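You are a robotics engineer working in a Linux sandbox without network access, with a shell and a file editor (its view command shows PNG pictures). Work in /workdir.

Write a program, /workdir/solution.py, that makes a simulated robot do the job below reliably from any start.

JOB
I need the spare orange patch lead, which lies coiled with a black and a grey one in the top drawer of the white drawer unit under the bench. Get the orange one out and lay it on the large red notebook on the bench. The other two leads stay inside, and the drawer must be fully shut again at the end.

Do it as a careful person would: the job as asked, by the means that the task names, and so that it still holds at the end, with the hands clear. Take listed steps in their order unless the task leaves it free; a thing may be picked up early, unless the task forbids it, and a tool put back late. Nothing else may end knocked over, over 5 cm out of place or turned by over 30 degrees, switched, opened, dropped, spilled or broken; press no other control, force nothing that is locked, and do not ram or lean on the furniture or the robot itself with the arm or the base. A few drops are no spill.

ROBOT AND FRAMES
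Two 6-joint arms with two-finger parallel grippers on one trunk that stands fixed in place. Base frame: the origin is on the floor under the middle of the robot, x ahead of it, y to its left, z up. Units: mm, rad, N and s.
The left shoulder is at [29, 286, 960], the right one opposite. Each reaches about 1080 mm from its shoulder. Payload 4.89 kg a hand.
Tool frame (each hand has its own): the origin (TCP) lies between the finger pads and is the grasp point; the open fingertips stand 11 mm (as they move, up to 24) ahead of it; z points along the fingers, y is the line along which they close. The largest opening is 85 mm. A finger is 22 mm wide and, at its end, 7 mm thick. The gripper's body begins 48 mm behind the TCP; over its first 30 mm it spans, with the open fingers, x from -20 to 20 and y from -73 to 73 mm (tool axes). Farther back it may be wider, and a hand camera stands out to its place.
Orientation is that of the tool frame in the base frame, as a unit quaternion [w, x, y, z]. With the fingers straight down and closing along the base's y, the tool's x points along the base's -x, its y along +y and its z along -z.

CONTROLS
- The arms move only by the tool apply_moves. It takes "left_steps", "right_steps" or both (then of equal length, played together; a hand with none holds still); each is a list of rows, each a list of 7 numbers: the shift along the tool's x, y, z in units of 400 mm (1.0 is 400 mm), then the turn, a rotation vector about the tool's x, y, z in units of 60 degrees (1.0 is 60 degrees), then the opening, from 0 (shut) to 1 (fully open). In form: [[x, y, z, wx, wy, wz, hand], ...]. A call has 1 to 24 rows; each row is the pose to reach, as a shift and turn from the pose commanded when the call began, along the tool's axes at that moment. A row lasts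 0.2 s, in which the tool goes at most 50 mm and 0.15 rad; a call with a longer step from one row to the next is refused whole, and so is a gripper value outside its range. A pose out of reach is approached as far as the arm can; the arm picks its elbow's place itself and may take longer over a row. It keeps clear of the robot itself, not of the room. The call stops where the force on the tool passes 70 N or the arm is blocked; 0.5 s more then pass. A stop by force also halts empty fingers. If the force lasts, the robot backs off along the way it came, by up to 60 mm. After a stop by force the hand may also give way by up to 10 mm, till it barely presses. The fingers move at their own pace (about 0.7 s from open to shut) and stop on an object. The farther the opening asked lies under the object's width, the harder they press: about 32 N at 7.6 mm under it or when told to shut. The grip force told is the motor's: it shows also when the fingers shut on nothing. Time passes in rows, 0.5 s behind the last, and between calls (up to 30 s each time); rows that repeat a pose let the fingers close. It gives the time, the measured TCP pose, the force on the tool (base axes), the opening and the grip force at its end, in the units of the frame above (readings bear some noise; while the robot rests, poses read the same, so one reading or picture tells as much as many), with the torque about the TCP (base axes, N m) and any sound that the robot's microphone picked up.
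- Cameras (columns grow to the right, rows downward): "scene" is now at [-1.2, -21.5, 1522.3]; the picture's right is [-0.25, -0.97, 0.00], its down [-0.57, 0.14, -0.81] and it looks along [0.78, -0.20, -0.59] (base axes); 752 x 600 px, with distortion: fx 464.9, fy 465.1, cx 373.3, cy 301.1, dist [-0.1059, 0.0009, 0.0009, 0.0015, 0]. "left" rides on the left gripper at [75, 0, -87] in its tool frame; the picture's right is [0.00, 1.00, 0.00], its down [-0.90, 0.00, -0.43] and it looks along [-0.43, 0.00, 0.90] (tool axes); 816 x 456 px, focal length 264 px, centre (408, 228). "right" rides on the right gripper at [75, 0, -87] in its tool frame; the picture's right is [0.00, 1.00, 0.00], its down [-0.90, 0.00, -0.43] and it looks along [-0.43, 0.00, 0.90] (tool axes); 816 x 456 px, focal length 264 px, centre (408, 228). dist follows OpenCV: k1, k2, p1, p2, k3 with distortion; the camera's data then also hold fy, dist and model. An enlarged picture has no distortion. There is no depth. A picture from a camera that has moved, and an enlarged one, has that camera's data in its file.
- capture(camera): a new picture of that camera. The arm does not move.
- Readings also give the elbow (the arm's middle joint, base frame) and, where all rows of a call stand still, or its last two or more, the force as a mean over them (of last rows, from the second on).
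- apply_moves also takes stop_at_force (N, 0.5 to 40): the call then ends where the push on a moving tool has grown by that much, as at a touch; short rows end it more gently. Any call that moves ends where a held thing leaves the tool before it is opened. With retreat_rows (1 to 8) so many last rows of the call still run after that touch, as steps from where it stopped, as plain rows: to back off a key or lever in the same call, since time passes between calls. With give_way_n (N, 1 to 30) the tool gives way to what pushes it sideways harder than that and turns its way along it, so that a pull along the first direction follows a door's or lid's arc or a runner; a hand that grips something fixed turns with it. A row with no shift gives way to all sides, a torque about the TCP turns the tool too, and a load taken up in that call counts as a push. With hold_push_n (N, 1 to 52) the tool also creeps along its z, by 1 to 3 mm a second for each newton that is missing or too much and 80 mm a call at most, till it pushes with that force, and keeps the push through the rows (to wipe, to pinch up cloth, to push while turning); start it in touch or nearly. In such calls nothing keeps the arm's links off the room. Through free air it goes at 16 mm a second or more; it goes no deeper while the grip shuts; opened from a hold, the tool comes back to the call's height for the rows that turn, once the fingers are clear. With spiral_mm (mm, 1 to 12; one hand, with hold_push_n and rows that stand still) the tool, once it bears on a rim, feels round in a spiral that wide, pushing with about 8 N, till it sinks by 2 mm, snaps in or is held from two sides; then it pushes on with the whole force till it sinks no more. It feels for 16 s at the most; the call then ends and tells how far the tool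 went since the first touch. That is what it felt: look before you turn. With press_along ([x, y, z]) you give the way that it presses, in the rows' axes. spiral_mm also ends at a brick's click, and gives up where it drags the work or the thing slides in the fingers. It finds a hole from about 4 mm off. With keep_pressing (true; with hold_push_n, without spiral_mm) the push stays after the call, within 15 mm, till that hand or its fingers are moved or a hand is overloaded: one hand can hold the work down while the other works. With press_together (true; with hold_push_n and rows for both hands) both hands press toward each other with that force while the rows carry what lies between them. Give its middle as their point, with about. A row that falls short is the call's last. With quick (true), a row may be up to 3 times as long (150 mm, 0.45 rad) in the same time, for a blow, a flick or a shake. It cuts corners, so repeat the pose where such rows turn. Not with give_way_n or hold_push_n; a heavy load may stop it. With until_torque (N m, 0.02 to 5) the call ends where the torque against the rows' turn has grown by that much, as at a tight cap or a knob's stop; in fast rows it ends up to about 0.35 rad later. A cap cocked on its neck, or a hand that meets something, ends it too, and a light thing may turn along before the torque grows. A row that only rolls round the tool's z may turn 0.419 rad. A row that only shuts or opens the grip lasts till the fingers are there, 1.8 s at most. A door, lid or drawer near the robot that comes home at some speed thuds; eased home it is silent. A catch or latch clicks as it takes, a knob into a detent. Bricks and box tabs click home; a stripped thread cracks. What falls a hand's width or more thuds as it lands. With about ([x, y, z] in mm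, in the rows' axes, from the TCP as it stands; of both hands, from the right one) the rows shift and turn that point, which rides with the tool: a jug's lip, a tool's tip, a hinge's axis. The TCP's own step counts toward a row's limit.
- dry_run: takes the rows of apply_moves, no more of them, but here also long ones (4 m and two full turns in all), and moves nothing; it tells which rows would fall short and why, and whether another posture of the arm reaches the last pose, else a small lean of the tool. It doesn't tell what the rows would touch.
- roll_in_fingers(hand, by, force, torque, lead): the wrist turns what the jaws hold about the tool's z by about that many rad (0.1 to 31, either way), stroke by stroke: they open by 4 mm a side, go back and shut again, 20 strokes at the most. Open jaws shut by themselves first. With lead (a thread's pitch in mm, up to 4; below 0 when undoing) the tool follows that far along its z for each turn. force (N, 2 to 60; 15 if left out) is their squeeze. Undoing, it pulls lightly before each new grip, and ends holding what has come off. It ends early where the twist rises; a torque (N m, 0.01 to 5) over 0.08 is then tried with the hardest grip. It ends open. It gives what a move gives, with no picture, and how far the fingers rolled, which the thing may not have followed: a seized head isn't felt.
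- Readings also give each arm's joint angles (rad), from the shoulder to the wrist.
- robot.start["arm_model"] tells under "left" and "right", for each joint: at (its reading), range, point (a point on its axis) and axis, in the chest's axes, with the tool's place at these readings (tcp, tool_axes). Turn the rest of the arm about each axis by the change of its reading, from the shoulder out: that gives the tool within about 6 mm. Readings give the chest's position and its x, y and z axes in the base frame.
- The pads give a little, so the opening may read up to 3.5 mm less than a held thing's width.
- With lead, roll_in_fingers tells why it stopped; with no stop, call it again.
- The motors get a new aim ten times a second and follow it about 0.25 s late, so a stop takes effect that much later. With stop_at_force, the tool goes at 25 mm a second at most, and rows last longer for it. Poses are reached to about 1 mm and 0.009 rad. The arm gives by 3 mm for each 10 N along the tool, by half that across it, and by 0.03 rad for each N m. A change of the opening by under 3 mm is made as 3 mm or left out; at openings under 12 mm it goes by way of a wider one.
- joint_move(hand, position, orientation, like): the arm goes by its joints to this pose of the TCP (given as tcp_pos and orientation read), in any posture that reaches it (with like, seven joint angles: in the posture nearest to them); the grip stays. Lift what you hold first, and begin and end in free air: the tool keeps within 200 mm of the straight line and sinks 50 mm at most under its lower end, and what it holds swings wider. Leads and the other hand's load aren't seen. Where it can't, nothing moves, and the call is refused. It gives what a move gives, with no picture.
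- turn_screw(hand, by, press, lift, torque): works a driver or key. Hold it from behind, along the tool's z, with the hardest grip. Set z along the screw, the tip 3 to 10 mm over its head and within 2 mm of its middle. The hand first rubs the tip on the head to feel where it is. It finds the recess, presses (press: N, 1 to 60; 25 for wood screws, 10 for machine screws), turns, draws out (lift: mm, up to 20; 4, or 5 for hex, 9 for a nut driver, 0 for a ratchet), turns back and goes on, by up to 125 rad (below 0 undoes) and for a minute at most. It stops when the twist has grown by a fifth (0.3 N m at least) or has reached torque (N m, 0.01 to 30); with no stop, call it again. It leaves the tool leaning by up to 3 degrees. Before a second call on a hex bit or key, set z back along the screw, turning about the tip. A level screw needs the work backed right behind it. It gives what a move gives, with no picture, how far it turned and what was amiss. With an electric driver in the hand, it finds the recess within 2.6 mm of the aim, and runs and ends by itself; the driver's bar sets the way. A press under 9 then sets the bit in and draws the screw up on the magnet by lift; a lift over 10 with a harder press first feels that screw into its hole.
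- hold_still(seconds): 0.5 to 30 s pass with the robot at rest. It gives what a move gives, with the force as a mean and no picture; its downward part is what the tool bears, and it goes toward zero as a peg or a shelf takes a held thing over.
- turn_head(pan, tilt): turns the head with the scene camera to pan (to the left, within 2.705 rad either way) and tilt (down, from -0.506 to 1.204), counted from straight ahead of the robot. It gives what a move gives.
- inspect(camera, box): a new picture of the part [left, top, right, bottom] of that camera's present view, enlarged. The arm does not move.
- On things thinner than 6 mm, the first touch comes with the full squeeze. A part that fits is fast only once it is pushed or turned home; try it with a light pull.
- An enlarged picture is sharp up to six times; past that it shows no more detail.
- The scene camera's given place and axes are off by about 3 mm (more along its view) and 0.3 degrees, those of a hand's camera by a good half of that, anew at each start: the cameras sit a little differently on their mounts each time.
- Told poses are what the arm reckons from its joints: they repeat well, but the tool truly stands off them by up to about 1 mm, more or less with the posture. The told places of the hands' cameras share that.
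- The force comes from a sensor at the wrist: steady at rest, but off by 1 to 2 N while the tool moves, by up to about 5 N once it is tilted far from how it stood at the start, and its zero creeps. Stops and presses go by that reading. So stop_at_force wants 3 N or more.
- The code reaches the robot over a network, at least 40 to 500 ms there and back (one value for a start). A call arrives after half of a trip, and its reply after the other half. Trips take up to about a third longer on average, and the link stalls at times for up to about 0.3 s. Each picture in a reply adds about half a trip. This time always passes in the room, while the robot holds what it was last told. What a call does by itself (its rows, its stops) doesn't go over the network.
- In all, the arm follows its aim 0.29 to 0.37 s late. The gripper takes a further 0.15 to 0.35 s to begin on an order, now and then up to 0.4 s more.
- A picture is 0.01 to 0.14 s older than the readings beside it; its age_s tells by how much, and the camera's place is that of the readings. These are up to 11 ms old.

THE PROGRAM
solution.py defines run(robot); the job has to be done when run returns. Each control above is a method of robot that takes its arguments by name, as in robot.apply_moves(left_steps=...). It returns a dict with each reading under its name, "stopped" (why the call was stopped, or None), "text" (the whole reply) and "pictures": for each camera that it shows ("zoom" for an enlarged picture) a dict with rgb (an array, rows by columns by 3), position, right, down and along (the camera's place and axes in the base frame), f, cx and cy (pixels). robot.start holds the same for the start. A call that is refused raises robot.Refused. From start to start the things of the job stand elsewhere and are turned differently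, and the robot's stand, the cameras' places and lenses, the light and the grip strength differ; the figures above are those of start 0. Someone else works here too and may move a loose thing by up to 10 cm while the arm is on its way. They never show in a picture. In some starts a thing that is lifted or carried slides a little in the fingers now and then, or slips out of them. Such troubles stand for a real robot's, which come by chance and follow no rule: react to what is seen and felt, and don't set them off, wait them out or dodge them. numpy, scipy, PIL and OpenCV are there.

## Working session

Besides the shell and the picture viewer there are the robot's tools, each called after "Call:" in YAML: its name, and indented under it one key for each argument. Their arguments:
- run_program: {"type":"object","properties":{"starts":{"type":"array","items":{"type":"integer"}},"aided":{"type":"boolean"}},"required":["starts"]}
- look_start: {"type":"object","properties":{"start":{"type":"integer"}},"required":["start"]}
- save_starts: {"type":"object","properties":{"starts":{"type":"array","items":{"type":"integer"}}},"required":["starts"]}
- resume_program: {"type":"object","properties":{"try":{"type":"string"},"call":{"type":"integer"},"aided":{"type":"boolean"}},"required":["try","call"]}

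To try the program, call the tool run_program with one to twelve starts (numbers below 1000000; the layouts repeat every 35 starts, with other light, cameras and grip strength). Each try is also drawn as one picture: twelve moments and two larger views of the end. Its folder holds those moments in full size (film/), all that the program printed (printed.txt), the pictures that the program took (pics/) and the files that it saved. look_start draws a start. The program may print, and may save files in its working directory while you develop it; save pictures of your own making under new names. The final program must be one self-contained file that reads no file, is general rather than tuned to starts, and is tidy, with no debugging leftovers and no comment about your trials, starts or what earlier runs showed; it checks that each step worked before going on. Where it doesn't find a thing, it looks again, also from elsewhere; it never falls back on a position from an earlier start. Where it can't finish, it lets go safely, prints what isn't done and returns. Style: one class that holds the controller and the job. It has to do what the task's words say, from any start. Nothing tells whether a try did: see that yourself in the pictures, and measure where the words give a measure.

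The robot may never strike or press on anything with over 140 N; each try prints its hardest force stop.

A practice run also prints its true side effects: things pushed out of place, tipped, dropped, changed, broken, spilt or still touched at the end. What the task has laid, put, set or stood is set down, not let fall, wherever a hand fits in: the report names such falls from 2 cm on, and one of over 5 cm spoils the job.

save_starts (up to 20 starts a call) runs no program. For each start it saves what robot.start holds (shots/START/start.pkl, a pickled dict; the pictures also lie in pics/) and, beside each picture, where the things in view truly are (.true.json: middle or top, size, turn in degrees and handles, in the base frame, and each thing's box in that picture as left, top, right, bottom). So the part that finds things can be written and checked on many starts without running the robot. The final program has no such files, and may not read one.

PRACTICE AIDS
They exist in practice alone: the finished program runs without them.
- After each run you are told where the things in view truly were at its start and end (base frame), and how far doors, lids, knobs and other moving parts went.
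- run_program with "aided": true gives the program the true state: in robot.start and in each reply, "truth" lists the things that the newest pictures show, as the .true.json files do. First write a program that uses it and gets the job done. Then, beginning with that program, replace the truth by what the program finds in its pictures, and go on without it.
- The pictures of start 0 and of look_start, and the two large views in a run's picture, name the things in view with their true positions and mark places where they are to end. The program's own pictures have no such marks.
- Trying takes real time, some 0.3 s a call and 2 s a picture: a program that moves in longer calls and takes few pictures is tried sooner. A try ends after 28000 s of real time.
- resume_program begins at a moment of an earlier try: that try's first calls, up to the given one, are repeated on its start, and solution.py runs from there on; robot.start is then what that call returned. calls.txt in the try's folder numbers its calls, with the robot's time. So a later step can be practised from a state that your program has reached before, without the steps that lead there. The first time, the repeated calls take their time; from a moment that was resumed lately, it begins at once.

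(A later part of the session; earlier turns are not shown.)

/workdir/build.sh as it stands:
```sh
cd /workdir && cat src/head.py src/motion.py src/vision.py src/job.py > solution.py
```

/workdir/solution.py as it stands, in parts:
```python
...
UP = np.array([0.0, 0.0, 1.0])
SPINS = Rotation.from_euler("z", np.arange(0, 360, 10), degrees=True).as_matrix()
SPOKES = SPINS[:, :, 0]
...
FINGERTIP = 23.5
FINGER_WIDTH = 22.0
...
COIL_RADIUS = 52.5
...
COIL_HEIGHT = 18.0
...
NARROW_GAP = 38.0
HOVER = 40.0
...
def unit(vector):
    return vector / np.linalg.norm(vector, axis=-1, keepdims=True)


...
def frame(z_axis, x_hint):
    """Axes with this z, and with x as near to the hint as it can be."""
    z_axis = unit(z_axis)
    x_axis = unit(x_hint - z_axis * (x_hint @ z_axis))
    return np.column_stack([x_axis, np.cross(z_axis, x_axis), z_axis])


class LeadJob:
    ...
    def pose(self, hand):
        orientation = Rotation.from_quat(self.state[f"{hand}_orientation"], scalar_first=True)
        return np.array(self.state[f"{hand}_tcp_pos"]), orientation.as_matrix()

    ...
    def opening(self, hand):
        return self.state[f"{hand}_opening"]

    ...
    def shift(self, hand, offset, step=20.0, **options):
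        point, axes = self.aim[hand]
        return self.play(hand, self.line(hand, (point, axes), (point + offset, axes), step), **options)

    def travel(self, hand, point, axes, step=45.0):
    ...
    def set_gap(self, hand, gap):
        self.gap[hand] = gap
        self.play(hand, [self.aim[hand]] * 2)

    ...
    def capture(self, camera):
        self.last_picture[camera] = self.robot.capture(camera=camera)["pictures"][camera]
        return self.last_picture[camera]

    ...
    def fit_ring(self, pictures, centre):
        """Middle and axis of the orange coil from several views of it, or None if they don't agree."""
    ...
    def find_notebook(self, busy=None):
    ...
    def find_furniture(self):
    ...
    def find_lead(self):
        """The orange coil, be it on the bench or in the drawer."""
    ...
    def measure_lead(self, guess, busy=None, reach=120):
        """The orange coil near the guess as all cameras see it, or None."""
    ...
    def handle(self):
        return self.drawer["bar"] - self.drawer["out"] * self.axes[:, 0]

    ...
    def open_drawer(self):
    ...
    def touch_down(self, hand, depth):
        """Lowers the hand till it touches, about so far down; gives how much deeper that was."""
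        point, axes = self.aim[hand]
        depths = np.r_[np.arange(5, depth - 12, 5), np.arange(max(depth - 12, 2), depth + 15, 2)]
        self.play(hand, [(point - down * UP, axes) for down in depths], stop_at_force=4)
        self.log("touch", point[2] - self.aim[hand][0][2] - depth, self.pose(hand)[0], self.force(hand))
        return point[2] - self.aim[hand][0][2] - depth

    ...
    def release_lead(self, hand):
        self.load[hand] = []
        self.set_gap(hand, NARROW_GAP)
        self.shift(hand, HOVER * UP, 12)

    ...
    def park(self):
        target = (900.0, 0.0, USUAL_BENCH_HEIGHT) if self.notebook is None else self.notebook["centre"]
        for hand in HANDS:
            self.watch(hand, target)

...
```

Call:
run_program:
  starts: [17,8,11,52,43,46]
  aided: true

```text
start 17: the program ran to its end; ended at 697 s after 475 calls; force stops 0; side effects: drawers drawer3 was changed; picture: runs/012_start17/film.png
truly, at the start (base frame, mm): notebook middle [1033.0, 29.0, 766.0], turned 11.0 degrees; top pedestal drawer middle [1156.0, -120.0, 503.0], slid to 0.0 (shut 0.0, open 455.0)
truly, at the end (base frame, mm): coiled patch lead middle [756.0, -197.0, 499.0], turned -62.0 degrees; notebook middle [1033.0, 29.0, 766.0], turned 11.0 degrees; top pedestal drawer middle [702.0, -120.0, 503.0], slid to 454.0 (shut 0.0, open 455.0); coiled patch lead middle [682.0, -52.0, 499.0], turned -90.0 degrees; coiled patch lead middle [913.0, -61.0, 499.0], turned 10.0 degrees
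truly, parts that move: top pedestal drawer slides from 0 (shut) to 455 (open) mm: 0 at the start, 0 to 455 on the way, 454 at the end; middle pedestal drawer slides from 0 (shut) to 455 (open) mm: 0 at the start, 0 to 0 on the way, 0 at the end; ink pad lid turns from 0 (shut) to 115 (open) degrees: -0 at the start, -0 to -0 on the way, -0 at the end

start 8: the program ran to its end; ended at 648 s after 467 calls; force stops 0; side effects: drawers drawer3 was changed; picture: runs/012_start8/film.png
truly, at the start (base frame, mm): notebook middle [1011.0, -26.0, 766.0], turned 130.0 degrees; top pedestal drawer middle [1156.0, -70.0, 503.0], slid to 0.0 (shut 0.0, open 455.0)
truly, at the end (base frame, mm): coiled patch lead middle [756.0, -150.0, 499.0], turned -53.0 degrees; notebook middle [1011.0, -26.0, 766.0], turned 130.0 degrees; top pedestal drawer middle [704.0, -70.0, 503.0], slid to 451.7 (shut 0.0, open 455.0); coiled patch lead middle [645.0, -37.0, 499.0], turned -90.0 degrees; coiled patch lead middle [875.0, -46.0, 499.0], turned 10.0 degrees
truly, parts that move: top pedestal drawer slides from 0 (shut) to 455 (open) mm: 0 at the start, 0 to 455 on the way, 451.7 at the end; middle pedestal drawer slides from 0 (shut) to 455 (open) mm: 0 at the start, 0 to 0 on the way, 0 at the end; ink pad lid turns from 0 (shut) to 115 (open) degrees: -0 at the start, -0 to -0 on the way, -0 at the end

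start 11: the program ran to its end; ended at 713 s after 476 calls; force stops 0; side effects: drawers drawer3 was changed; coiled patch lead was let fall 5 cm into its place; picture: runs/012_start11/film.png
truly, at the start (base frame, mm): notebook middle [1018.0, 29.0, 766.0], turned 71.0 degrees; top pedestal drawer middle [1156.0, -20.0, 503.0], slid to 0.0 (shut 0.0, open 455.0)
truly, at the end (base frame, mm): coiled patch lead middle [756.0, -100.0, 499.0], turned -55.0 degrees; notebook middle [1018.0, 29.0, 766.0], turned 71.0 degrees; top pedestal drawer middle [702.0, -20.0, 503.0], slid to 453.8 (shut 0.0, open 455.0); coiled patch lead middle [642.0, 19.0, 499.0], turned -90.0 degrees; coiled patch lead middle [873.0, 10.0, 499.0], turned 10.0 degrees
truly, parts that move: top pedestal drawer slides from 0 (shut) to 455 (open) mm: 0 at the start, 0 to 455 on the way, 453.8 at the end; middle pedestal drawer slides from 0 (shut) to 455 (open) mm: 0 at the start, 0 to 0 on the way, 0 at the end; ink pad lid turns from 0 (shut) to 115 (open) degrees: -0 at the start, -0 to -0 on the way, -0 at the end

start 52: the program crashed; ended at 527 s after 323 calls; force stops 0; side effects: drawers drawer3 was changed; spare lead is still touched; picture: runs/012_start52/film.png
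truly, at the start (base frame, mm): notebook middle [1033.0, 29.0, 766.0], turned 11.0 degrees; top pedestal drawer middle [1156.0, -120.0, 503.0], slid to 0.0 (shut 0.0, open 455.0)
truly, at the end (base frame, mm): coiled patch lead middle [756.0, -195.0, 517.0], turned 58.0 degrees; notebook middle [1033.0, 29.0, 766.0], turned 11.0 degrees; top pedestal drawer middle [701.0, -120.0, 503.0], slid to 454.7 (shut 0.0, open 455.0); coiled patch lead middle [682.0, -52.0, 499.0], turned -90.0 degrees; coiled patch lead middle [912.0, -61.0, 499.0], turned 10.0 degrees
truly, parts that move: top pedestal drawer slides from 0 (shut) to 455 (open) mm: 0 at the start, 0 to 455 on the way, 454.7 at the end; middle pedestal drawer slides from 0 (shut) to 455 (open) mm: 0 at the start, 0 to 0 on the way, 0 at the end; ink pad lid turns from 0 (shut) to 115 (open) degrees: -0 at the start, -0 to -0 on the way, -0 at the end
Traceback (most recent call last):
  File "solution.py", line 926, in run
    line+=' -> %.1f dz %.1f tilt %.1f'%(j.opening(hand),(m['centre']-p-a@held)[2],np.degrees(np.arccos(m['normal'][2])))
                                                         ~^^^^^^^^^^
TypeError: 'NoneType' object is not subscriptable

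start 43: the program ran to its end; ended at 600 s after 468 calls; force stops 0; side effects: drawers drawer3 was changed; spare lead was dropped, not set down; coiled patch lead was let fall 7 cm into its place; picture: runs/012_start43/film.png
truly, at the start (base frame, mm): notebook middle [1011.0, -26.0, 766.0], turned 130.0 degrees; top pedestal drawer middle [1156.0, -70.0, 503.0], slid to 0.0 (shut 0.0, open 455.0)
truly, at the end (base frame, mm): coiled patch lead middle [758.0, -148.0, 499.0], turned -64.0 degrees; notebook middle [1011.0, -26.0, 766.0], turned 130.0 degrees; top pedestal drawer middle [702.0, -70.0, 503.0], slid to 453.9 (shut 0.0, open 455.0); coiled patch lead middle [642.0, -37.0, 499.0], turned -90.0 degrees; coiled patch lead middle [873.0, -46.0, 499.0], turned 10.0 degrees
truly, parts that move: top pedestal drawer slides from 0 (shut) to 455 (open) mm: 0 at the start, 0 to 455 on the way, 453.9 at the end; middle pedestal drawer slides from 0 (shut) to 455 (open) mm: 0 at the start, 0 to 0 on the way, 0 at the end; ink pad lid turns from 0 (shut) to 115 (open) degrees: -0 at the start, -0 to -0 on the way, -0 at the end

start 46: the program ran to its end; ended at 590 s after 465 calls; force stops 0; side effects: drawers drawer3 was changed; picture: runs/012_start46/film.png
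truly, at the start (base frame, mm): notebook middle [1018.0, 29.0, 766.0], turned 71.0 degrees; top pedestal drawer middle [1156.0, -20.0, 503.0], slid to 0.0 (shut 0.0, open 455.0)
truly, at the end (base frame, mm): coiled patch lead middle [755.0, -93.0, 499.0], turned -104.0 degrees; notebook middle [1018.0, 29.0, 766.0], turned 71.0 degrees; top pedestal drawer middle [701.0, -20.0, 503.0], slid to 454.8 (shut 0.0, open 455.0); coiled patch lead middle [641.0, 19.0, 499.0], turned -90.0 degrees; coiled patch lead middle [872.0, 10.0, 499.0], turned 10.0 degrees
truly, parts that move: top pedestal drawer slides from 0 (shut) to 455 (open) mm: 0 at the start, 0 to 455 on the way, 454.8 at the end; middle pedestal drawer slides from 0 (shut) to 455 (open) mm: 0 at the start, 0 to 0 on the way, 0 at the end; ink pad lid turns from 0 (shut) to 115 (open) degrees: -0 at the start, -0 to -0 on the way, -0 at the end
```

```bash
cd /workdir && for s in 17 52 8 43 11 46; do echo == $s; cat runs/012_start$s/exp.txt; done
```

```text
== 17
lean 42 ang  149 w 21.6 -> 21.6 dz 2.1 tilt 1.4
lean 42 ang  116 w 19.2 FAIL stopped in row 4 (left hand): the held thing left the tool; 
lean 42 ang   68 w 17.6 -> 17.6 dz -0.3 tilt 4.7
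lean 42 ang   44 w 15.6 -> 15.6 dz 2.4 tilt 1.7
lean 42 ang   86 w 14.0 -> 14.0 dz 0.8 tilt 0.9
lean 42 ang  -22 w 14.0 FAIL slip at lift
lean 42 ang  -40 w 14.0 -> 14.0 dz 1.8 tilt 1.9
lean 42 ang  101 w 18.5 -> 18.5 dz -0.7 tilt 1.9
lean 42 ang  -34 w 20.0 FAIL stopped in row 4 (left hand): the held thing left the tool; 
lean 42 ang -166 w 22.4 -> 22.0 dz 1.6 tilt 1.5
lean 42 ang  167 w 22.8 -> 22.8 dz -0.5 tilt 0.4
lean 42 ang  131 w 22.4 -> 21.6 dz -2.0 tilt 4.1
lean 14 ang  113 w 18.9 -> 17.9 dz -1.0 tilt 3.4
lean 14 ang   92 w 16.8 -> 16.4 dz -2.3 tilt 2.6
lean 14 ang   65 w 16.0 -> 14.4 dz -1.7 tilt 3.5
lean 14 ang   74 w 14.4 FAIL slip at lift
lean 14 ang   20 w 13.7 -> 13.7 dz 4.7 tilt 1.2
lean 14 ang   65 w 12.3 -> 12.0 dz -1.4 tilt 3.4
lean 14 ang   74 w 10.8 -> 10.8 dz -5.3 tilt 2.1
lean 14 ang   68 w 17.9 -> 17.9 dz -5.7 tilt 2.4
lean 14 ang   74 w 15.6 -> 15.6 dz 0.4 tilt 1.7
lean 14 ang   74 w 22.4 -> 17.9 dz -4.4 tilt 3.4
lean 14 ang -154 w 19.6 -> 21.2 dz -7.5 tilt 9.3
lean 14 ang   74 w 21.6 -> 21.2 dz -0.2 tilt 1.9
== 52
lean 42 ang  152 w 22.4 FAIL slip at lift
lean 42 ang -160 w 21.7 -> 21.7 dz 1.6 tilt 2.3
lean 42 ang   74 w 20.1 -> 20.1 dz 0.8 tilt 1.5
lean 42 ang   77 w 17.9 -> 17.9 dz 0.1 tilt 3.2
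lean 42 ang   41 w 15.6 -> 15.6 dz 0.5 tilt 2.8
lean 42 ang   17 w 13.7 -> 12.5 dz -3.2 tilt 1.9
lean 42 ang   86 w 11.8 -> 11.8 dz 0.9 tilt 1.1
lean 42 ang   35 w 12.5 -> 12.5 dz 0.1 tilt 2.7
lean 42 ang   77 w 19.4 -> 19.4 dz -1.1 tilt 0.8
lean 42 ang   71 w 17.1 FAIL slip at lift
lean 42 ang -139 w 23.6 -> 22.4 dz 5.8 tilt 4.8
lean 42 ang   71 w 22.4 FAIL stopped in row 4 (left hand): the held thing left the tool; 
lean 14 ang -142 w 20.1 -> 19.8 dz -1.1 tilt 9.1
lean 14 ang   71 w 18.6 -> 18.2 dz -1.7 tilt 0.6
lean 14 ang   74 w 17.1 -> 15.6 dz -24.4 tilt 16.6
== 8
lean 28 ang  125 w 22.0 -> 21.6 dz -0.8 tilt 2.7
lean 28 ang   95 w 19.6 -> 19.6 dz 0.8 tilt 2.9
lean 28 ang   83 w 17.6 -> 17.6 dz 2.0 tilt 4.8
lean 28 ang   53 w 14.8 -> 14.4 dz 3.5 tilt 3.6
lean 28 ang   29 w 11.2 -> 11.2 dz 0.2 tilt 4.8
lean 28 ang   98 w 10.4 -> 10.4 dz 0.8 tilt 3.8
lean 28 ang  -34 w 12.0 -> 11.6 dz 0.5 tilt 2.0
lean 28 ang   95 w 18.3 -> 18.1 dz -0.9 tilt 1.9
lean 28 ang -103 w 16.4 -> 16.4 dz 2.3 tilt 1.9
lean 28 ang   92 w 20.0 -> 20.0 dz 4.8 tilt 7.2
lean 28 ang -166 w 22.0 FAIL slip at lift
lean 28 ang -124 w 23.2 -> 22.8 dz 0.1 tilt 3.3
lean 0 ang  141 w 21.1 -> 21.1 dz 1.7 tilt 0.5
lean 0 ang  117 w 18.8 -> 18.8 dz -2.5 tilt 1.6
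lean 0 ang   93 w 15.5 -> 15.5 dz -0.7 tilt 2.2
lean 0 ang   69 w 13.2 -> 13.2 dz 0.6 tilt 0.6
lean 0 ang   39 w 10.8 -> 10.8 dz -0.2 tilt 2.0
lean 0 ang    6 w 9.9 -> 9.9 dz -1.9 tilt 2.6
lean 0 ang  -21 w 10.8 -> 10.8 dz -7.1 tilt 0.4
lean 0 ang  -60 w 17.6 -> 17.6 dz -4.2 tilt 2.3
lean 0 ang  -93 w 17.2 -> 16.8 dz -0.6 tilt 1.3
lean 0 ang -132 w 22.4 -> 22.4 dz 2.0 tilt 1.3
lean 0 ang -162 w 22.4 -> 22.4 dz 0.7 tilt 1.4
lean 0 ang  168 w 22.8 -> 22.4 dz -0.3 tilt 1.0
== 43
lean 28 ang  128 w 22.4 -> 21.3 dz -4.5 tilt 0.3
lean 28 ang   95 w 19.6 FAIL stopped in row 4 (left hand): the held thing left the tool; 
lean 28 ang   50 w 14.8 -> 14.8 dz 0.6 tilt 2.3
lean 28 ang   17 w 12.3 -> 12.0 dz 0.7 tilt 2.7
lean 28 ang   -4 w 10.4 -> 10.4 dz 0.3 tilt 1.6
lean 28 ang  -37 w 12.0 -> 10.8 dz -3.4 tilt 1.1
lean 28 ang   98 w 18.8 -> 18.8 dz 0.4 tilt 0.0
lean 28 ang -100 w 16.3 -> 16.3 dz 1.4 tilt 1.3
lean 28 ang -130 w 19.9 -> 19.6 dz 4.4 tilt 1.1
lean 28 ang -154 w 22.0 -> 22.0 dz -0.2 tilt 2.1
lean 28 ang -178 w 23.2 -> 23.2 dz -0.2 tilt 1.4
lean 28 ang  155 w 23.2 -> 23.2 dz -0.8 tilt 1.0
lean 0 ang  135 w 21.7 -> 21.7 dz -0.8 tilt 1.6
lean 0 ang  114 w 18.4 -> 18.4 dz -1.5 tilt 0.4
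lean 0 ang   96 w 15.6 -> 15.6 dz -4.7 tilt 4.3
lean 0 ang   66 w 14.1 -> 13.7 dz -6.8 tilt 1.3
lean 0 ang   39 w 13.7 -> 13.1 dz -11.6 tilt 7.4
lean 0 ang   12 w 12.7 -> 10.8 dz -6.7 tilt 4.1
lean 0 ang  -27 w 12.0 -> 11.6 dz -4.7 tilt 4.0
lean 0 ang  -54 w 18.4 -> 18.4 dz -10.0 tilt 6.7
lean 0 ang  -84 w 16.3 -> 16.3 dz -5.5 tilt 1.7
lean 0 ang -123 w 22.4 -> 22.4 dz 0.1 tilt 0.3
lean 0 ang -144 w 21.3 -> 21.3 dz -1.1 tilt 2.4
lean 0 ang -177 w 22.0 -> 21.7 dz -5.8 tilt 2.5
== 11
lean 0 ang  132 w 21.2 FAIL slip at lift
lean 0 ang  105 w 19.1 -> 20.5 dz -10.9 tilt 7.6
lean 0 ang   81 w 16.6 -> 16.6 dz -2.0 tilt 4.8
lean 0 ang   57 w 13.0 FAIL stopped in row 4 (left hand): the held thing left the tool; 
lean 0 ang   15 w 13.3 -> 13.3 dz -7.3 tilt 4.8
lean 0 ang   -9 w 13.3 -> 13.3 dz -1.5 tilt 1.5
lean 0 ang  -42 w 14.4 -> 14.4 dz -1.3 tilt 1.2
lean 0 ang  -69 w 16.6 -> 16.9 dz -5.1 tilt 4.0
lean 0 ang -108 w 18.7 FAIL slip at lift
lean 0 ang -135 w 21.6 -> 22.7 dz -8.5 tilt 8.3
lean 0 ang -174 w 22.7 -> 22.7 dz -0.5 tilt 1.9
lean 0 ang  165 w 22.7 -> 22.3 dz -1.6 tilt 2.9
lean 35 ang  132 w 21.2 -> 21.2 dz 0.4 tilt 0.7
lean 35 ang   72 w 19.1 -> 18.7 dz 0.0 tilt 4.4
lean 35 ang   72 w 15.8 -> 15.8 dz -0.2 tilt 4.1
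lean 35 ang   57 w 13.3 FAIL slip at lift
lean 35 ang   27 w 13.7 -> 12.2 dz -1.3 tilt 0.8
lean 35 ang   75 w 11.9 -> 10.8 dz -1.4 tilt 4.6
lean 35 ang  -33 w 11.2 -> 11.2 dz 1.9 tilt 2.0
lean 35 ang   72 w 18.7 -> 18.7 dz 1.3 tilt 2.4
lean 35 ang -102 w 17.6 -> 16.9 dz -0.7 tilt 3.5
lean 35 ang -132 w 23.0 -> 20.5 dz 6.4 tilt 7.7
lean 35 ang -168 w 22.7 -> 22.0 dz 0.5 tilt 3.3
lean 35 ang  162 w 23.0 -> 24.1 dz -8.3 tilt 10.7
== 46
lean 0 ang  132 w 21.3 -> 21.3 dz -0.8 tilt 1.1
lean 0 ang -177 w 19.2 -> 19.2 dz -2.0 tilt 0.7
lean 0 ang   78 w 16.1 -> 16.1 dz -1.3 tilt 1.3
lean 0 ang   57 w 13.3 -> 13.3 dz -2.3 tilt 2.4
lean 0 ang   30 w 11.9 -> 11.5 dz 0.1 tilt 2.7
lean 0 ang    6 w 11.5 -> 11.5 dz -1.2 tilt 2.7
lean 0 ang  -24 w 12.9 -> 12.9 dz -1.7 tilt 1.9
lean 0 ang  -51 w 14.3 -> 14.3 dz -2.3 tilt 1.6
lean 0 ang  -75 w 16.8 -> 16.8 dz -0.8 tilt 0.4
lean 0 ang -111 w 19.2 -> 19.2 dz -0.7 tilt 1.2
lean 0 ang -144 w 22.4 -> 22.4 dz -0.6 tilt 1.1
lean 0 ang -165 w 22.8 -> 22.8 dz -0.6 tilt 1.9
lean 35 ang  171 w 23.4 -> 23.1 dz 0.3 tilt 0.3
lean 35 ang  132 w 22.0 -> 22.0 dz 0.2 tilt 2.9
lean 35 ang   75 w 19.2 -> 19.2 dz 0.5 tilt 2.8
lean 35 ang   75 w 16.1 -> 16.1 dz 0.7 tilt 2.4
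lean 35 ang   54 w 14.7 -> 14.7 dz -0.8 tilt 3.8
lean 35 ang   72 w 14.0 -> 14.0 dz 0.5 tilt 2.4
lean 35 ang   69 w 14.0 -> 14.0 dz -0.1 tilt 2.0
lean 35 ang   72 w 14.0 -> 14.0 dz -0.6 tilt 3.4
lean 35 ang  -51 w 15.7 -> 15.0 dz 1.7 tilt 1.9
lean 35 ang   72 w 17.5 -> 17.5 dz -1.0 tilt 3.4
lean 35 ang   75 w 19.9 -> 19.9 dz -0.4 tilt 2.6
lean 35 ang   72 w 22.4 -> 22.4 dz 0.9 tilt 0.9
```

```bash
cd /workdir && sh build.sh && cat >> solution.py <<'EOF'


def run(robot):
    np.set_printoptions(suppress=True, precision=1, linewidth=200)
    j=LeadJob(robot)
    j.park();j.find_notebook();j.find_furniture();j.open_drawer();j.park()
    lead=j.find_lead()
    hand='left';out=open('exp.txt','w')
    home=j.handle()+[300,-75,-17]
    for k,lean in enumerate(np.radians([0,0,28,28,0,0,28,28])):
        axes = frame(np.array([np.sin(lean), 0, -np.cos(lean)]), SPOKES[0])
        height = FINGERTIP * np.cos(lean) + FINGER_WIDTH / 2 * abs(np.sin(lean)) - COIL_HEIGHT / 2
        offset = np.array([-0.6 * FINGERTIP * np.sin(lean), -COIL_RADIUS, height])
        S=SPINS[27];o,a=S@offset,S@axes
        j.gap[hand]=NARROW_GAP
        j.travel(hand,lead['centre']+o+HOVER*UP,a)
        lead=j.measure_lead(lead['centre'],hand)
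        j.travel(hand,lead['centre']+o+HOVER*UP,a)
        line=['lean %.0f'%np.degrees(lean)]
        j.touch_down(hand,HOVER);j.shift(hand,UP);j.set_gap(hand,0.0)
        held=(lead['centre']-j.aim[hand][0])@a;ref=[]
        def see(n):
            p,a=j.pose(hand)
            r=j.fit_ring([j.capture(hand)],p+a@held)
            if r is None:line.append(n+' none');return
            c,nn=(r['centre']-p)@a,r['normal']@a
            w=c-52.5*unit(c*[0,1,0]-nn*(nn@(c*[0,1,0])))
            v=np.r_[w@a[2],c@a[2]]
            if not ref:ref.append(v)
            line.append('%s %.1f(%.1f %.1f)'%(n,j.opening(hand),*(v-ref[0])))
        try:
            see('g')
            if j.shift(hand,25*UP,8):raise RuntimeError('slip at lift')
            see('l')
            for _ in range(2):
                j.state=robot.hold_still(seconds=3);see('h')
            j.travel(hand,home+SPINS[29]@offset+60*UP,SPINS[29]@axes,25);see('m')
            j.state=robot.hold_still(seconds=3);see('h')
            j.travel(hand,home+SPINS[31]@offset+25*UP,SPINS[31]@axes,25);see('m')
            j.touch_down(hand,25)
        except RuntimeError as e:
            line.append('FAIL '+str(e)[:20])
        j.release_lead(hand)
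        lead=j.measure_lead(home,hand)
        print(*line,file=out,flush=True)
EOF
```

```text
(no output)
```

Call:
run_program:
  starts: [17,8,11,52,43,46,78,81]
  aided: true

```text
start 17: the program ran to its end; ended at 330 s after 237 calls; force stops 0; side effects: drawers drawer3 was changed; picture: runs/013_start17/film.png
truly, at the start (base frame, mm): notebook middle [1033.0, 29.0, 766.0], turned 11.0 degrees; top pedestal drawer middle [1156.0, -120.0, 503.0], slid to 0.0 (shut 0.0, open 455.0)
truly, at the end (base frame, mm): coiled patch lead middle [761.0, -197.0, 499.0], turned 76.0 degrees; notebook middle [1033.0, 29.0, 766.0], turned 11.0 degrees; top pedestal drawer middle [701.0, -120.0, 503.0], slid to 455.0 (shut 0.0, open 455.0); coiled patch lead middle [681.0, -52.0, 499.0], turned -90.0 degrees; coiled patch lead middle [912.0, -61.0, 499.0], turned 10.0 degrees
truly, parts that move: top pedestal drawer slides from 0 (shut) to 455 (open) mm: 0 at the start, 0 to 455 on the way, 455 at the end; middle pedestal drawer slides from 0 (shut) to 455 (open) mm: 0 at the start, 0 to 0 on the way, 0 at the end; ink pad lid turns from 0 (shut) to 115 (open) degrees: -0 at the start, -0 to -0 on the way, -0 at the end

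start 8: the program ran to its end; ended at 350 s after 255 calls; force stops 0; side effects: drawers drawer3 was changed; picture: runs/013_start8/film.png
truly, at the start (base frame, mm): notebook middle [1011.0, -26.0, 766.0], turned 130.0 degrees; top pedestal drawer middle [1156.0, -70.0, 503.0], slid to 0.0 (shut 0.0, open 455.0)
truly, at the end (base frame, mm): coiled patch lead middle [754.0, -145.0, 499.0], turned -96.0 degrees; notebook middle [1011.0, -26.0, 766.0], turned 130.0 degrees; top pedestal drawer middle [702.0, -70.0, 503.0], slid to 453.5 (shut 0.0, open 455.0); coiled patch lead middle [643.0, -37.0, 499.0], turned -90.0 degrees; coiled patch lead middle [874.0, -46.0, 499.0], turned 10.0 degrees
truly, parts that move: top pedestal drawer slides from 0 (shut) to 455 (open) mm: 0 at the start, 0 to 455 on the way, 453.5 at the end; middle pedestal drawer slides from 0 (shut) to 455 (open) mm: 0 at the start, 0 to 0 on the way, 0 at the end; ink pad lid turns from 0 (shut) to 115 (open) degrees: -0 at the start, -0 to -0 on the way, -0 at the end

start 11: the program ran to its end; ended at 374 s after 251 calls; force stops 0; side effects: drawers drawer3 was changed; picture: runs/013_start11/film.png
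truly, at the start (base frame, mm): notebook middle [1018.0, 29.0, 766.0], turned 71.0 degrees; top pedestal drawer middle [1156.0, -20.0, 503.0], slid to 0.0 (shut 0.0, open 455.0)
truly, at the end (base frame, mm): coiled patch lead middle [756.0, -93.0, 499.0], turned -118.0 degrees; notebook middle [1018.0, 29.0, 766.0], turned 71.0 degrees; top pedestal drawer middle [701.0, -20.0, 503.0], slid to 454.7 (shut 0.0, open 455.0); coiled patch lead middle [642.0, 19.0, 499.0], turned -90.0 degrees; coiled patch lead middle [872.0, 10.0, 499.0], turned 10.0 degrees
truly, parts that move: top pedestal drawer slides from 0 (shut) to 455 (open) mm: 0 at the start, 0 to 455 on the way, 454.7 at the end; middle pedestal drawer slides from 0 (shut) to 455 (open) mm: 0 at the start, 0 to 0 on the way, 0 at the end; ink pad lid turns from 0 (shut) to 115 (open) degrees: -0 at the start, -0 to -0 on the way, -0 at the end

start 52: the program ran to its end; ended at 381 s after 241 calls; force stops 0; side effects: drawers drawer3 was changed; spare lead was dropped, not set down; coiled patch lead was let fall 6 cm into its place; picture: runs/013_start52/film.png
truly, at the start (base frame, mm): notebook middle [1033.0, 29.0, 766.0], turned 11.0 degrees; top pedestal drawer middle [1156.0, -120.0, 503.0], slid to 0.0 (shut 0.0, open 455.0)
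truly, at the end (base frame, mm): coiled patch lead middle [752.0, -188.0, 499.0], turned 127.0 degrees; notebook middle [1033.0, 29.0, 766.0], turned 11.0 degrees; top pedestal drawer middle [701.0, -120.0, 503.0], slid to 454.9 (shut 0.0, open 455.0); coiled patch lead middle [681.0, -52.0, 499.0], turned -90.0 degrees; coiled patch lead middle [912.0, -61.0, 499.0], turned 10.0 degrees
truly, parts that move: top pedestal drawer slides from 0 (shut) to 455 (open) mm: 0 at the start, 0 to 455 on the way, 454.9 at the end; middle pedestal drawer slides from 0 (shut) to 455 (open) mm: 0 at the start, 0 to 0 on the way, 0 at the end; ink pad lid turns from 0 (shut) to 115 (open) degrees: -0 at the start, -0 to -0 on the way, -0 at the end

start 43: the program ran to its end; ended at 334 s after 261 calls; force stops 0; side effects: drawers drawer3 was changed; picture: runs/013_start43/film.png
truly, at the start (base frame, mm): notebook middle [1011.0, -26.0, 766.0], turned 130.0 degrees; top pedestal drawer middle [1156.0, -70.0, 503.0], slid to 0.0 (shut 0.0, open 455.0)
truly, at the end (base frame, mm): coiled patch lead middle [758.0, -147.0, 499.0], turned -83.0 degrees; notebook middle [1011.0, -26.0, 766.0], turned 130.0 degrees; top pedestal drawer middle [701.0, -70.0, 503.0], slid to 454.3 (shut 0.0, open 455.0); coiled patch lead middle [642.0, -37.0, 499.0], turned -90.0 degrees; coiled patch lead middle [873.0, -46.0, 499.0], turned 10.0 degrees
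truly, parts that move: top pedestal drawer slides from 0 (shut) to 455 (open) mm: 0 at the start, 0 to 455 on the way, 454.3 at the end; middle pedestal drawer slides from 0 (shut) to 455 (open) mm: 0 at the start, 0 to 0 on the way, 0 at the end; ink pad lid turns from 0 (shut) to 115 (open) degrees: -0 at the start, -0 to -0 on the way, -0 at the end

start 46: the program ran to its end; ended at 336 s after 265 calls; force stops 0; side effects: drawers drawer3 was changed; picture: runs/013_start46/film.png
truly, at the start (base frame, mm): notebook middle [1018.0, 29.0, 766.0], turned 71.0 degrees; top pedestal drawer middle [1156.0, -20.0, 503.0], slid to 0.0 (shut 0.0, open 455.0)
truly, at the end (base frame, mm): coiled patch lead middle [752.0, -94.0, 499.0], turned -99.0 degrees; notebook middle [1018.0, 29.0, 766.0], turned 71.0 degrees; top pedestal drawer middle [701.0, -20.0, 503.0], slid to 455.0 (shut 0.0, open 455.0); coiled patch lead middle [641.0, 19.0, 499.0], turned -90.0 degrees; coiled patch lead middle [872.0, 10.0, 499.0], turned 10.0 degrees
truly, parts that move: top pedestal drawer slides from 0 (shut) to 455 (open) mm: 0 at the start, 0 to 455 on the way, 455 at the end; middle pedestal drawer slides from 0 (shut) to 455 (open) mm: 0 at the start, 0 to 0 on the way, 0 at the end; ink pad lid turns from 0 (shut) to 115 (open) degrees: -0 at the start, -0 to -0 on the way, -0 at the end

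start 78: the program ran to its end; ended at 334 s after 264 calls; force stops 0; side effects: drawers drawer3 was changed; picture: runs/013_start78/film.png
truly, at the start (base frame, mm): notebook middle [1011.0, -26.0, 766.0], turned 130.0 degrees; top pedestal drawer middle [1156.0, -70.0, 503.0], slid to 0.0 (shut 0.0, open 455.0)
truly, at the end (base frame, mm): coiled patch lead middle [755.0, -147.0, 499.0], turned -91.0 degrees; notebook middle [1011.0, -26.0, 766.0], turned 130.0 degrees; top pedestal drawer middle [701.0, -70.0, 503.0], slid to 454.9 (shut 0.0, open 455.0); coiled patch lead middle [641.0, -37.0, 499.0], turned -90.0 degrees; coiled patch lead middle [872.0, -46.0, 499.0], turned 10.0 degrees
truly, parts that move: top pedestal drawer slides from 0 (shut) to 455 (open) mm: 0 at the start, 0 to 455 on the way, 454.9 at the end; middle pedestal drawer slides from 0 (shut) to 455 (open) mm: 0 at the start, 0 to 0 on the way, 0 at the end; ink pad lid turns from 0 (shut) to 115 (open) degrees: -0 at the start, -0 to -0 on the way, -0 at the end

start 81: the program ran to its end; ended at 354 s after 265 calls; force stops 0; side effects: drawers drawer3 was changed; picture: runs/013_start81/film.png
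truly, at the start (base frame, mm): notebook middle [1018.0, 29.0, 766.0], turned 71.0 degrees; top pedestal drawer middle [1156.0, -20.0, 503.0], slid to 0.0 (shut 0.0, open 455.0)
truly, at the end (base frame, mm): coiled patch lead middle [753.0, -97.0, 499.0], turned -117.0 degrees; notebook middle [1018.0, 29.0, 766.0], turned 71.0 degrees; top pedestal drawer middle [701.0, -20.0, 503.0], slid to 454.7 (shut 0.0, open 455.0); coiled patch lead middle [642.0, 19.0, 499.0], turned -90.0 degrees; coiled patch lead middle [872.0, 10.0, 499.0], turned 10.0 degrees
truly, parts that move: top pedestal drawer slides from 0 (shut) to 455 (open) mm: 0 at the start, 0 to 455 on the way, 454.7 at the end; middle pedestal drawer slides from 0 (shut) to 455 (open) mm: 0 at the start, 0 to 0 on the way, 0 at the end; ink pad lid turns from 0 (shut) to 115 (open) degrees: -0 at the start, -0 to -0 on the way, -0 at the end
```

```bash
cd /workdir && for s in 17 52 8 43 11 46 78 81; do echo == $s; cat runs/013_start$s/exp.txt; done
```

```text
== 17
lean 0 g 22.0(0.0 0.0) l 23.7(-2.9 -7.6) h 22.8(-3.7 -7.8) h 22.8(-1.5 -6.6) FAIL the left arm has no 
lean 0 g 22.4(0.0 0.0) l 22.4(3.7 1.5) h 22.4(2.5 0.6) h 22.4(2.7 0.9) FAIL the left arm has no 
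lean 28 g 23.1(0.0 0.0) l 23.1(0.5 0.2) h 23.1(0.4 0.1) h 23.1(0.6 0.4) m 22.0(0.8 0.8) h 22.0(-1.4 -0.3) m 22.0(-3.4 -1.5)
lean 28 g 17.9(0.0 0.0) l 17.9(-0.4 -0.6) h 17.9(0.1 -0.1) h 17.9(-1.1 -0.5) m 17.9(1.3 0.2) h 17.9(0.5 -0.0) m 17.9(0.9 0.4)
lean 0 g 16.4(0.0 0.0) l 16.4(0.8 0.7) h 16.4(0.9 0.6) h 16.4(1.1 0.6) FAIL the left arm has no 
lean 0 g 15.6(0.0 0.0) l 15.6(-1.5 -0.7) h 15.6(-0.7 -0.3) h 15.6(-0.2 0.1) FAIL the left arm has no 
lean 28 g 16.0(0.0 0.0) l 16.0(-1.9 -1.0) h 16.0(-0.7 -0.3) h 16.0(1.7 0.6) m 16.0(-1.2 -0.2) h 16.0(-0.9 -0.0) m 16.0(0.2 -0.7)
lean 28 g 14.8(0.0 0.0) l 14.8(0.3 0.1) h 14.8(-2.1 -0.8) h 14.8(-0.7 -0.1) m 14.8(-1.6 -0.5) h 14.8(-0.5 0.1) m 14.8(0.9 0.5)
== 52
lean 0 g 21.7(0.0 0.0) l 20.5(-1.6 -0.8) h 20.5(-1.6 -0.5) h 20.5(-1.7 -0.8) m 20.5(-1.1 -0.2) h 20.5(0.8 0.7) FAIL the left arm has no 
lean 0 g 21.7(0.0 0.0) l 21.7(0.3 0.2) h 21.7(0.0 0.3) h 21.7(0.1 0.2) m 22.0(-2.3 -4.4) h 21.7(-0.6 -3.6) FAIL the left arm has no 
lean 28 g 18.6(0.0 0.0) l 18.6(-1.6 -0.4) h 18.6(-2.2 -0.7) h 18.6(3.9 2.2) m 18.6(0.5 0.1) h 18.6(0.0 -0.1) m 18.6(-1.7 -0.5)
lean 28 g 17.5(0.0 0.0) l 17.5(-0.5 -0.1) h 17.5(4.0 1.9) h 17.5(1.6 0.7) m 17.5(-2.1 -0.1) h 17.1(-28.7 -1.0) m 17.1(-1.0 0.5)
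lean 0 g 14.1(0.0 0.0) l 14.1(0.2 0.2) h 14.1(2.3 0.7) h 14.1(-0.6 -0.3) m 13.7(-3.8 -5.1) h 13.7(-6.4 -6.3) FAIL the left arm has no 
lean 0 g 13.3(0.0 0.0) l 12.9(-5.2 -3.7) h 12.9(-2.4 -2.1) h 12.9(-1.7 -1.6) m 12.9(-10.9 -7.0) h 12.9(-7.4 -5.3) FAIL the left arm has no 
lean 28 g 12.2(0.0 0.0) l none h none h none m none h 12.2(2.9 1.5) m none
lean 28 g 13.7(0.0 0.0) FAIL slip at lift
== 8
lean 0 g none l 21.1(0.0 0.0) h 21.1(0.8 0.2) h 21.1(1.7 0.3) m 21.1(-1.7 -0.7) h 20.9(-0.9 -0.3) m 20.9(-1.0 -0.3)
lean 0 g 15.5(0.0 0.0) l 15.5(0.7 0.6) h 15.5(1.0 0.8) h 15.5(1.3 0.9) m 15.5(-3.7 -1.6) h 15.5(-3.0 -1.1) m 15.5(1.8 0.9)
lean 28 g 14.8(0.0 0.0) l 14.8(-5.4 -2.1) h 14.8(-2.0 -0.8) h 14.8(-2.8 -1.1) m 14.8(-25.9 -7.7) h 14.8(-0.6 -0.2) m 14.4(9.0 5.1)
lean 28 g 14.0(0.0 0.0) l 14.0(1.0 0.2) h 14.0(0.7 0.6) h 14.0(1.2 0.4) m 14.0(0.9 0.3) h 14.0(5.1 2.8) m 14.0(5.0 3.7)
lean 0 g 12.0(0.0 0.0) l 12.0(0.6 -0.3) h 12.0(0.7 0.0) h 12.0(-0.5 -0.5) m 12.0(-19.0 -12.4) h 12.0(-2.0 -1.0) m 12.0(-1.3 -0.9)
lean 0 g 17.6(0.0 0.0) l 17.6(-2.6 -1.8) h 17.6(-2.3 -1.6) h 17.6(-1.3 -1.3) m 16.8(-3.8 -3.7) h 16.8(0.1 -1.3) m 16.4(-5.6 -4.4)
lean 28 g 19.6(0.0 0.0) l 19.6(0.5 0.3) h 19.6(-0.6 -0.3) h 19.6(1.4 0.7) FAIL stopped in row 4 (le
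lean 28 g 21.6(0.0 0.0) l 21.6(0.0 0.3) h 22.0(0.2 0.3) h 22.0(0.2 0.4) m 22.0(5.4 2.9) h 22.0(6.6 3.5) m 22.0(4.2 2.4)
== 43
lean 0 g 21.3(0.0 0.0) l 20.7(-0.7 -0.5) h 20.7(0.9 0.0) h 20.7(-1.3 -0.8) m 20.7(-0.4 -0.3) h 20.7(1.4 0.1) m 20.7(-1.9 -1.0)
lean 0 g 15.6(0.0 0.0) l 15.6(-1.6 -0.5) h 15.6(-0.2 0.1) h 15.6(1.2 0.8) m 15.6(-7.1 -3.9) h 15.6(-5.4 -3.0) m 15.6(-0.3 0.0)
lean 28 g 14.8(0.0 0.0) l 14.4(-10.8 -7.9) h 14.4(-26.9 -14.5) h 14.4(-12.6 -8.2) m 14.4(-21.8 -11.6) h 14.4(-41.0 -13.7) m 14.4(-4.5 -3.9)
lean 28 g 14.1(0.0 0.0) l 14.1(-7.0 -4.6) h 14.1(-17.9 -12.7) h 14.1(-14.1 -11.6) m none h 14.1(-21.5 -12.1) m 14.1(-7.3 -4.0)
lean 0 g 12.0(0.0 0.0) l 12.0(-0.1 -0.1) h 12.0(-0.5 -0.4) h 12.0(0.1 0.2) m 12.0(-13.2 -9.3) h 12.0(-5.1 -3.4) m 12.0(-3.4 -1.6)
lean 0 g 17.7(0.0 0.0) l 17.7(-0.4 -0.2) h 17.7(-0.2 -0.2) h 17.7(-0.1 -0.2) m 17.7(-21.5 -14.1) h 17.7(-15.2 -10.2) m 17.7(-0.3 -1.2)
lean 28 g 19.9(0.0 0.0) l 19.9(1.9 1.3) h 19.9(-1.5 -0.1) h 19.9(2.0 1.3) m 19.9(-3.9 -1.0) h 19.9(-2.4 -0.5) m 19.9(1.0 1.5)
lean 28 g 19.9(0.0 0.0) l 19.9(2.2 1.3) h 19.9(-3.3 -1.2) h 19.9(5.2 2.6) m 20.7(-0.1 -5.7) h 20.7(-1.2 -6.4) m 20.7(-3.6 -7.7)
== 11
lean 0 g 21.6(0.0 0.0) l 21.2(1.6 0.5) h 21.2(1.0 0.2) h 21.2(1.6 0.3) m 21.2(1.6 0.7) h 21.2(-0.5 -0.2) m 21.2(-0.9 -0.6)
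lean 0 g 16.9(0.0 0.0) l 16.9(-0.0 -0.2) h 16.9(-0.2 -0.1) h 16.9(-2.0 -1.0) m 16.9(-4.4 -6.6) h 16.6(-3.2 -6.1) m 16.6(-0.8 -4.4)
lean 28 g 15.1(0.0 0.0) l 15.1(4.2 2.1) h 14.8(-0.5 0.2) h 14.8(2.9 1.1) m 14.8(2.0 1.3) h 14.8(-7.3 -2.7) m 14.8(1.2 1.1)
lean 28 g 14.0(0.0 0.0) FAIL slip at lift
lean 0 g 13.3(0.0 0.0) l 13.3(-0.3 -0.3) h 13.3(1.7 1.0) h 13.3(-1.6 -0.9) m 13.3(-3.5 -2.3) h 13.3(-10.4 -5.8) m 13.3(-7.5 -4.4)
lean 0 g 12.2(0.0 0.0) l 12.2(-2.9 -1.7) h 12.2(-2.6 -1.7) h 12.2(-2.3 -1.3) m 12.2(-9.1 -6.2) h 12.2(-2.5 -2.2) m 11.9(-1.8 -1.3)
lean 28 g none l none h none h none m none h none m none
lean 28 g 19.4(0.0 0.0) l 19.4(0.9 0.3) h 19.4(-1.3 -0.5) h 19.4(-1.4 -0.6) m none h none m none
== 46
lean 0 g 21.7(0.0 0.0) l none h 21.3(-3.7 -2.0) h none m 21.3(-18.8 -8.8) h 21.3(-18.9 -8.6) m 21.3(-20.7 -9.8)
lean 0 g 17.8(0.0 0.0) l 17.5(-0.4 -0.2) h 17.5(-0.4 -0.2) h 17.5(-0.4 -0.2) m 17.5(1.1 -0.2) h 17.5(1.3 -0.1) m 17.5(0.4 -0.5)
lean 28 g 13.3(0.0 0.0) l 13.3(1.3 1.2) h 13.3(3.1 1.6) h 13.3(-2.0 -0.6) m 13.3(-1.0 0.1) h 13.3(2.2 1.3) m 13.3(-0.9 -0.2)
lean 28 g 13.3(0.0 0.0) l 13.3(0.0 0.1) h 13.3(-2.8 -1.7) h 13.3(-1.9 -0.9) m 13.3(-13.7 -10.0) h 13.3(-6.4 -4.0) m 13.3(-1.7 -0.9)
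lean 0 g 13.3(0.0 0.0) l 13.3(1.0 0.8) h 13.3(1.3 0.9) h 13.3(1.1 0.8) m 13.3(-0.1 -0.5) h 13.3(0.5 -0.1) m 13.3(0.2 -0.2)
lean 0 g 17.8(0.0 0.0) l 17.8(-0.8 -1.5) h 17.8(-0.5 -1.4) h 17.8(-0.7 -1.5) m 17.8(-0.4 -1.7) h 17.8(0.2 -1.5) m 17.8(-0.1 -1.6)
lean 28 g 15.7(0.0 0.0) l none h 15.7(0.3 -0.1) h none m none h none m none
lean 28 g 21.3(0.0 0.0) l 21.3(1.3 0.9) h 21.3(0.2 0.3) h 21.3(-0.0 0.1) m 21.3(1.3 1.1) h 21.3(2.0 1.4) m 21.3(1.6 1.7)
== 78
lean 0 g none l 21.7(0.0 0.0) h 21.7(1.4 0.5) h 21.7(1.6 0.7) m 21.3(3.5 1.9) h 21.3(1.6 1.1) m 21.3(1.6 1.0)
lean 0 g 17.3(0.0 0.0) l 17.3(-0.4 0.2) h 17.3(-0.1 0.3) h 17.3(-0.7 0.2) m 16.7(-2.7 -1.1) h 16.7(-2.5 -0.8) m 16.7(-0.9 0.2)
lean 28 g 13.1(0.0 0.0) l 13.1(4.1 1.8) h 13.1(3.6 1.7) h 13.1(0.9 -3.0) m 13.1(3.5 1.9) h 13.1(1.9 1.5) m 13.1(3.4 1.8)
lean 28 g 13.7(0.0 0.0) l 13.7(-7.3 -5.0) h 13.7(-5.9 -3.1) h 13.7(-14.0 -9.2) m 13.7(-6.0 -3.1) h 13.7(-15.0 -8.9) m none
lean 0 g 13.1(0.0 0.0) l 13.1(0.5 0.0) h 13.1(-0.4 -0.6) h 13.1(-3.2 -2.0) m 13.1(-2.5 -2.0) h 13.1(-0.8 -1.0) m 13.1(-2.1 -1.8)
lean 0 g 18.4(0.0 0.0) l 18.4(6.2 2.8) h 18.4(4.6 1.4) h 18.4(2.0 0.3) m 18.4(-3.6 -3.5) h 18.4(-11.1 -6.9) m 18.4(2.3 -0.1)
lean 28 g 18.1(0.0 0.0) l 18.1(0.3 0.7) h none h none m none h none m none
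lean 28 g 22.0(0.0 0.0) l 22.0(0.3 -0.0) h 22.0(0.2 -0.0) h 22.0(-0.8 -0.4) m 22.0(-2.2 -1.4) h 22.0(-1.6 -0.9) m 22.0(-1.7 -0.8)
== 81
lean 0 g 22.1(0.0 0.0) l 21.6(1.9 0.5) h 21.6(3.9 1.3) h 21.6(5.5 2.2) m 21.6(0.5 0.0) h 21.6(1.0 0.2) m 21.6(-0.3 0.2)
lean 0 g 19.1(0.0 0.0) l 18.4(1.4 0.1) h 18.4(0.8 -0.1) h 18.4(1.2 0.0) m 18.4(-0.2 -0.7) h 18.4(0.9 -0.5) m 18.4(1.9 -0.1)
lean 28 g 16.3(0.0 0.0) l 15.2(-9.7 -5.7) h 15.2(-7.5 -4.0) h 15.2(-10.1 -5.3) m 15.2(-8.0 -3.8) h 15.2(-5.1 -2.6) m 15.2(-6.3 -3.6)
lean 28 g 12.0(0.0 0.0) l 12.0(-4.6 -3.2) h 12.0(-2.3 -1.6) h 12.0(-3.5 -2.6) m 12.0(-2.5 -1.9) h 12.0(-11.6 -7.9) m 12.0(-6.5 -4.5)
lean 0 g 9.9(0.0 0.0) l 9.9(0.8 0.3) h 9.9(0.6 0.2) h 9.9(0.2 -0.0) m 9.9(-12.8 -7.4) h 9.7(-4.9 -3.0) m 9.7(-1.7 -1.3)
lean 0 g 12.4(0.0 0.0) l 12.4(0.4 -0.0) h 12.4(0.8 0.3) h 12.4(0.6 0.2) m 12.4(-2.1 -2.0) h 12.4(-1.1 -0.8) m 12.4(0.1 -0.2)
lean 28 g 17.7(0.0 0.0) l 17.7(-0.3 0.3) h none h none m none h none m none
lean 28 g 19.6(0.0 0.0) l 19.6(-1.0 -0.4) h 19.6(-1.7 -0.7) h 19.6(-2.0 -1.1) m none h 19.6(-4.0 -1.3) m none
```

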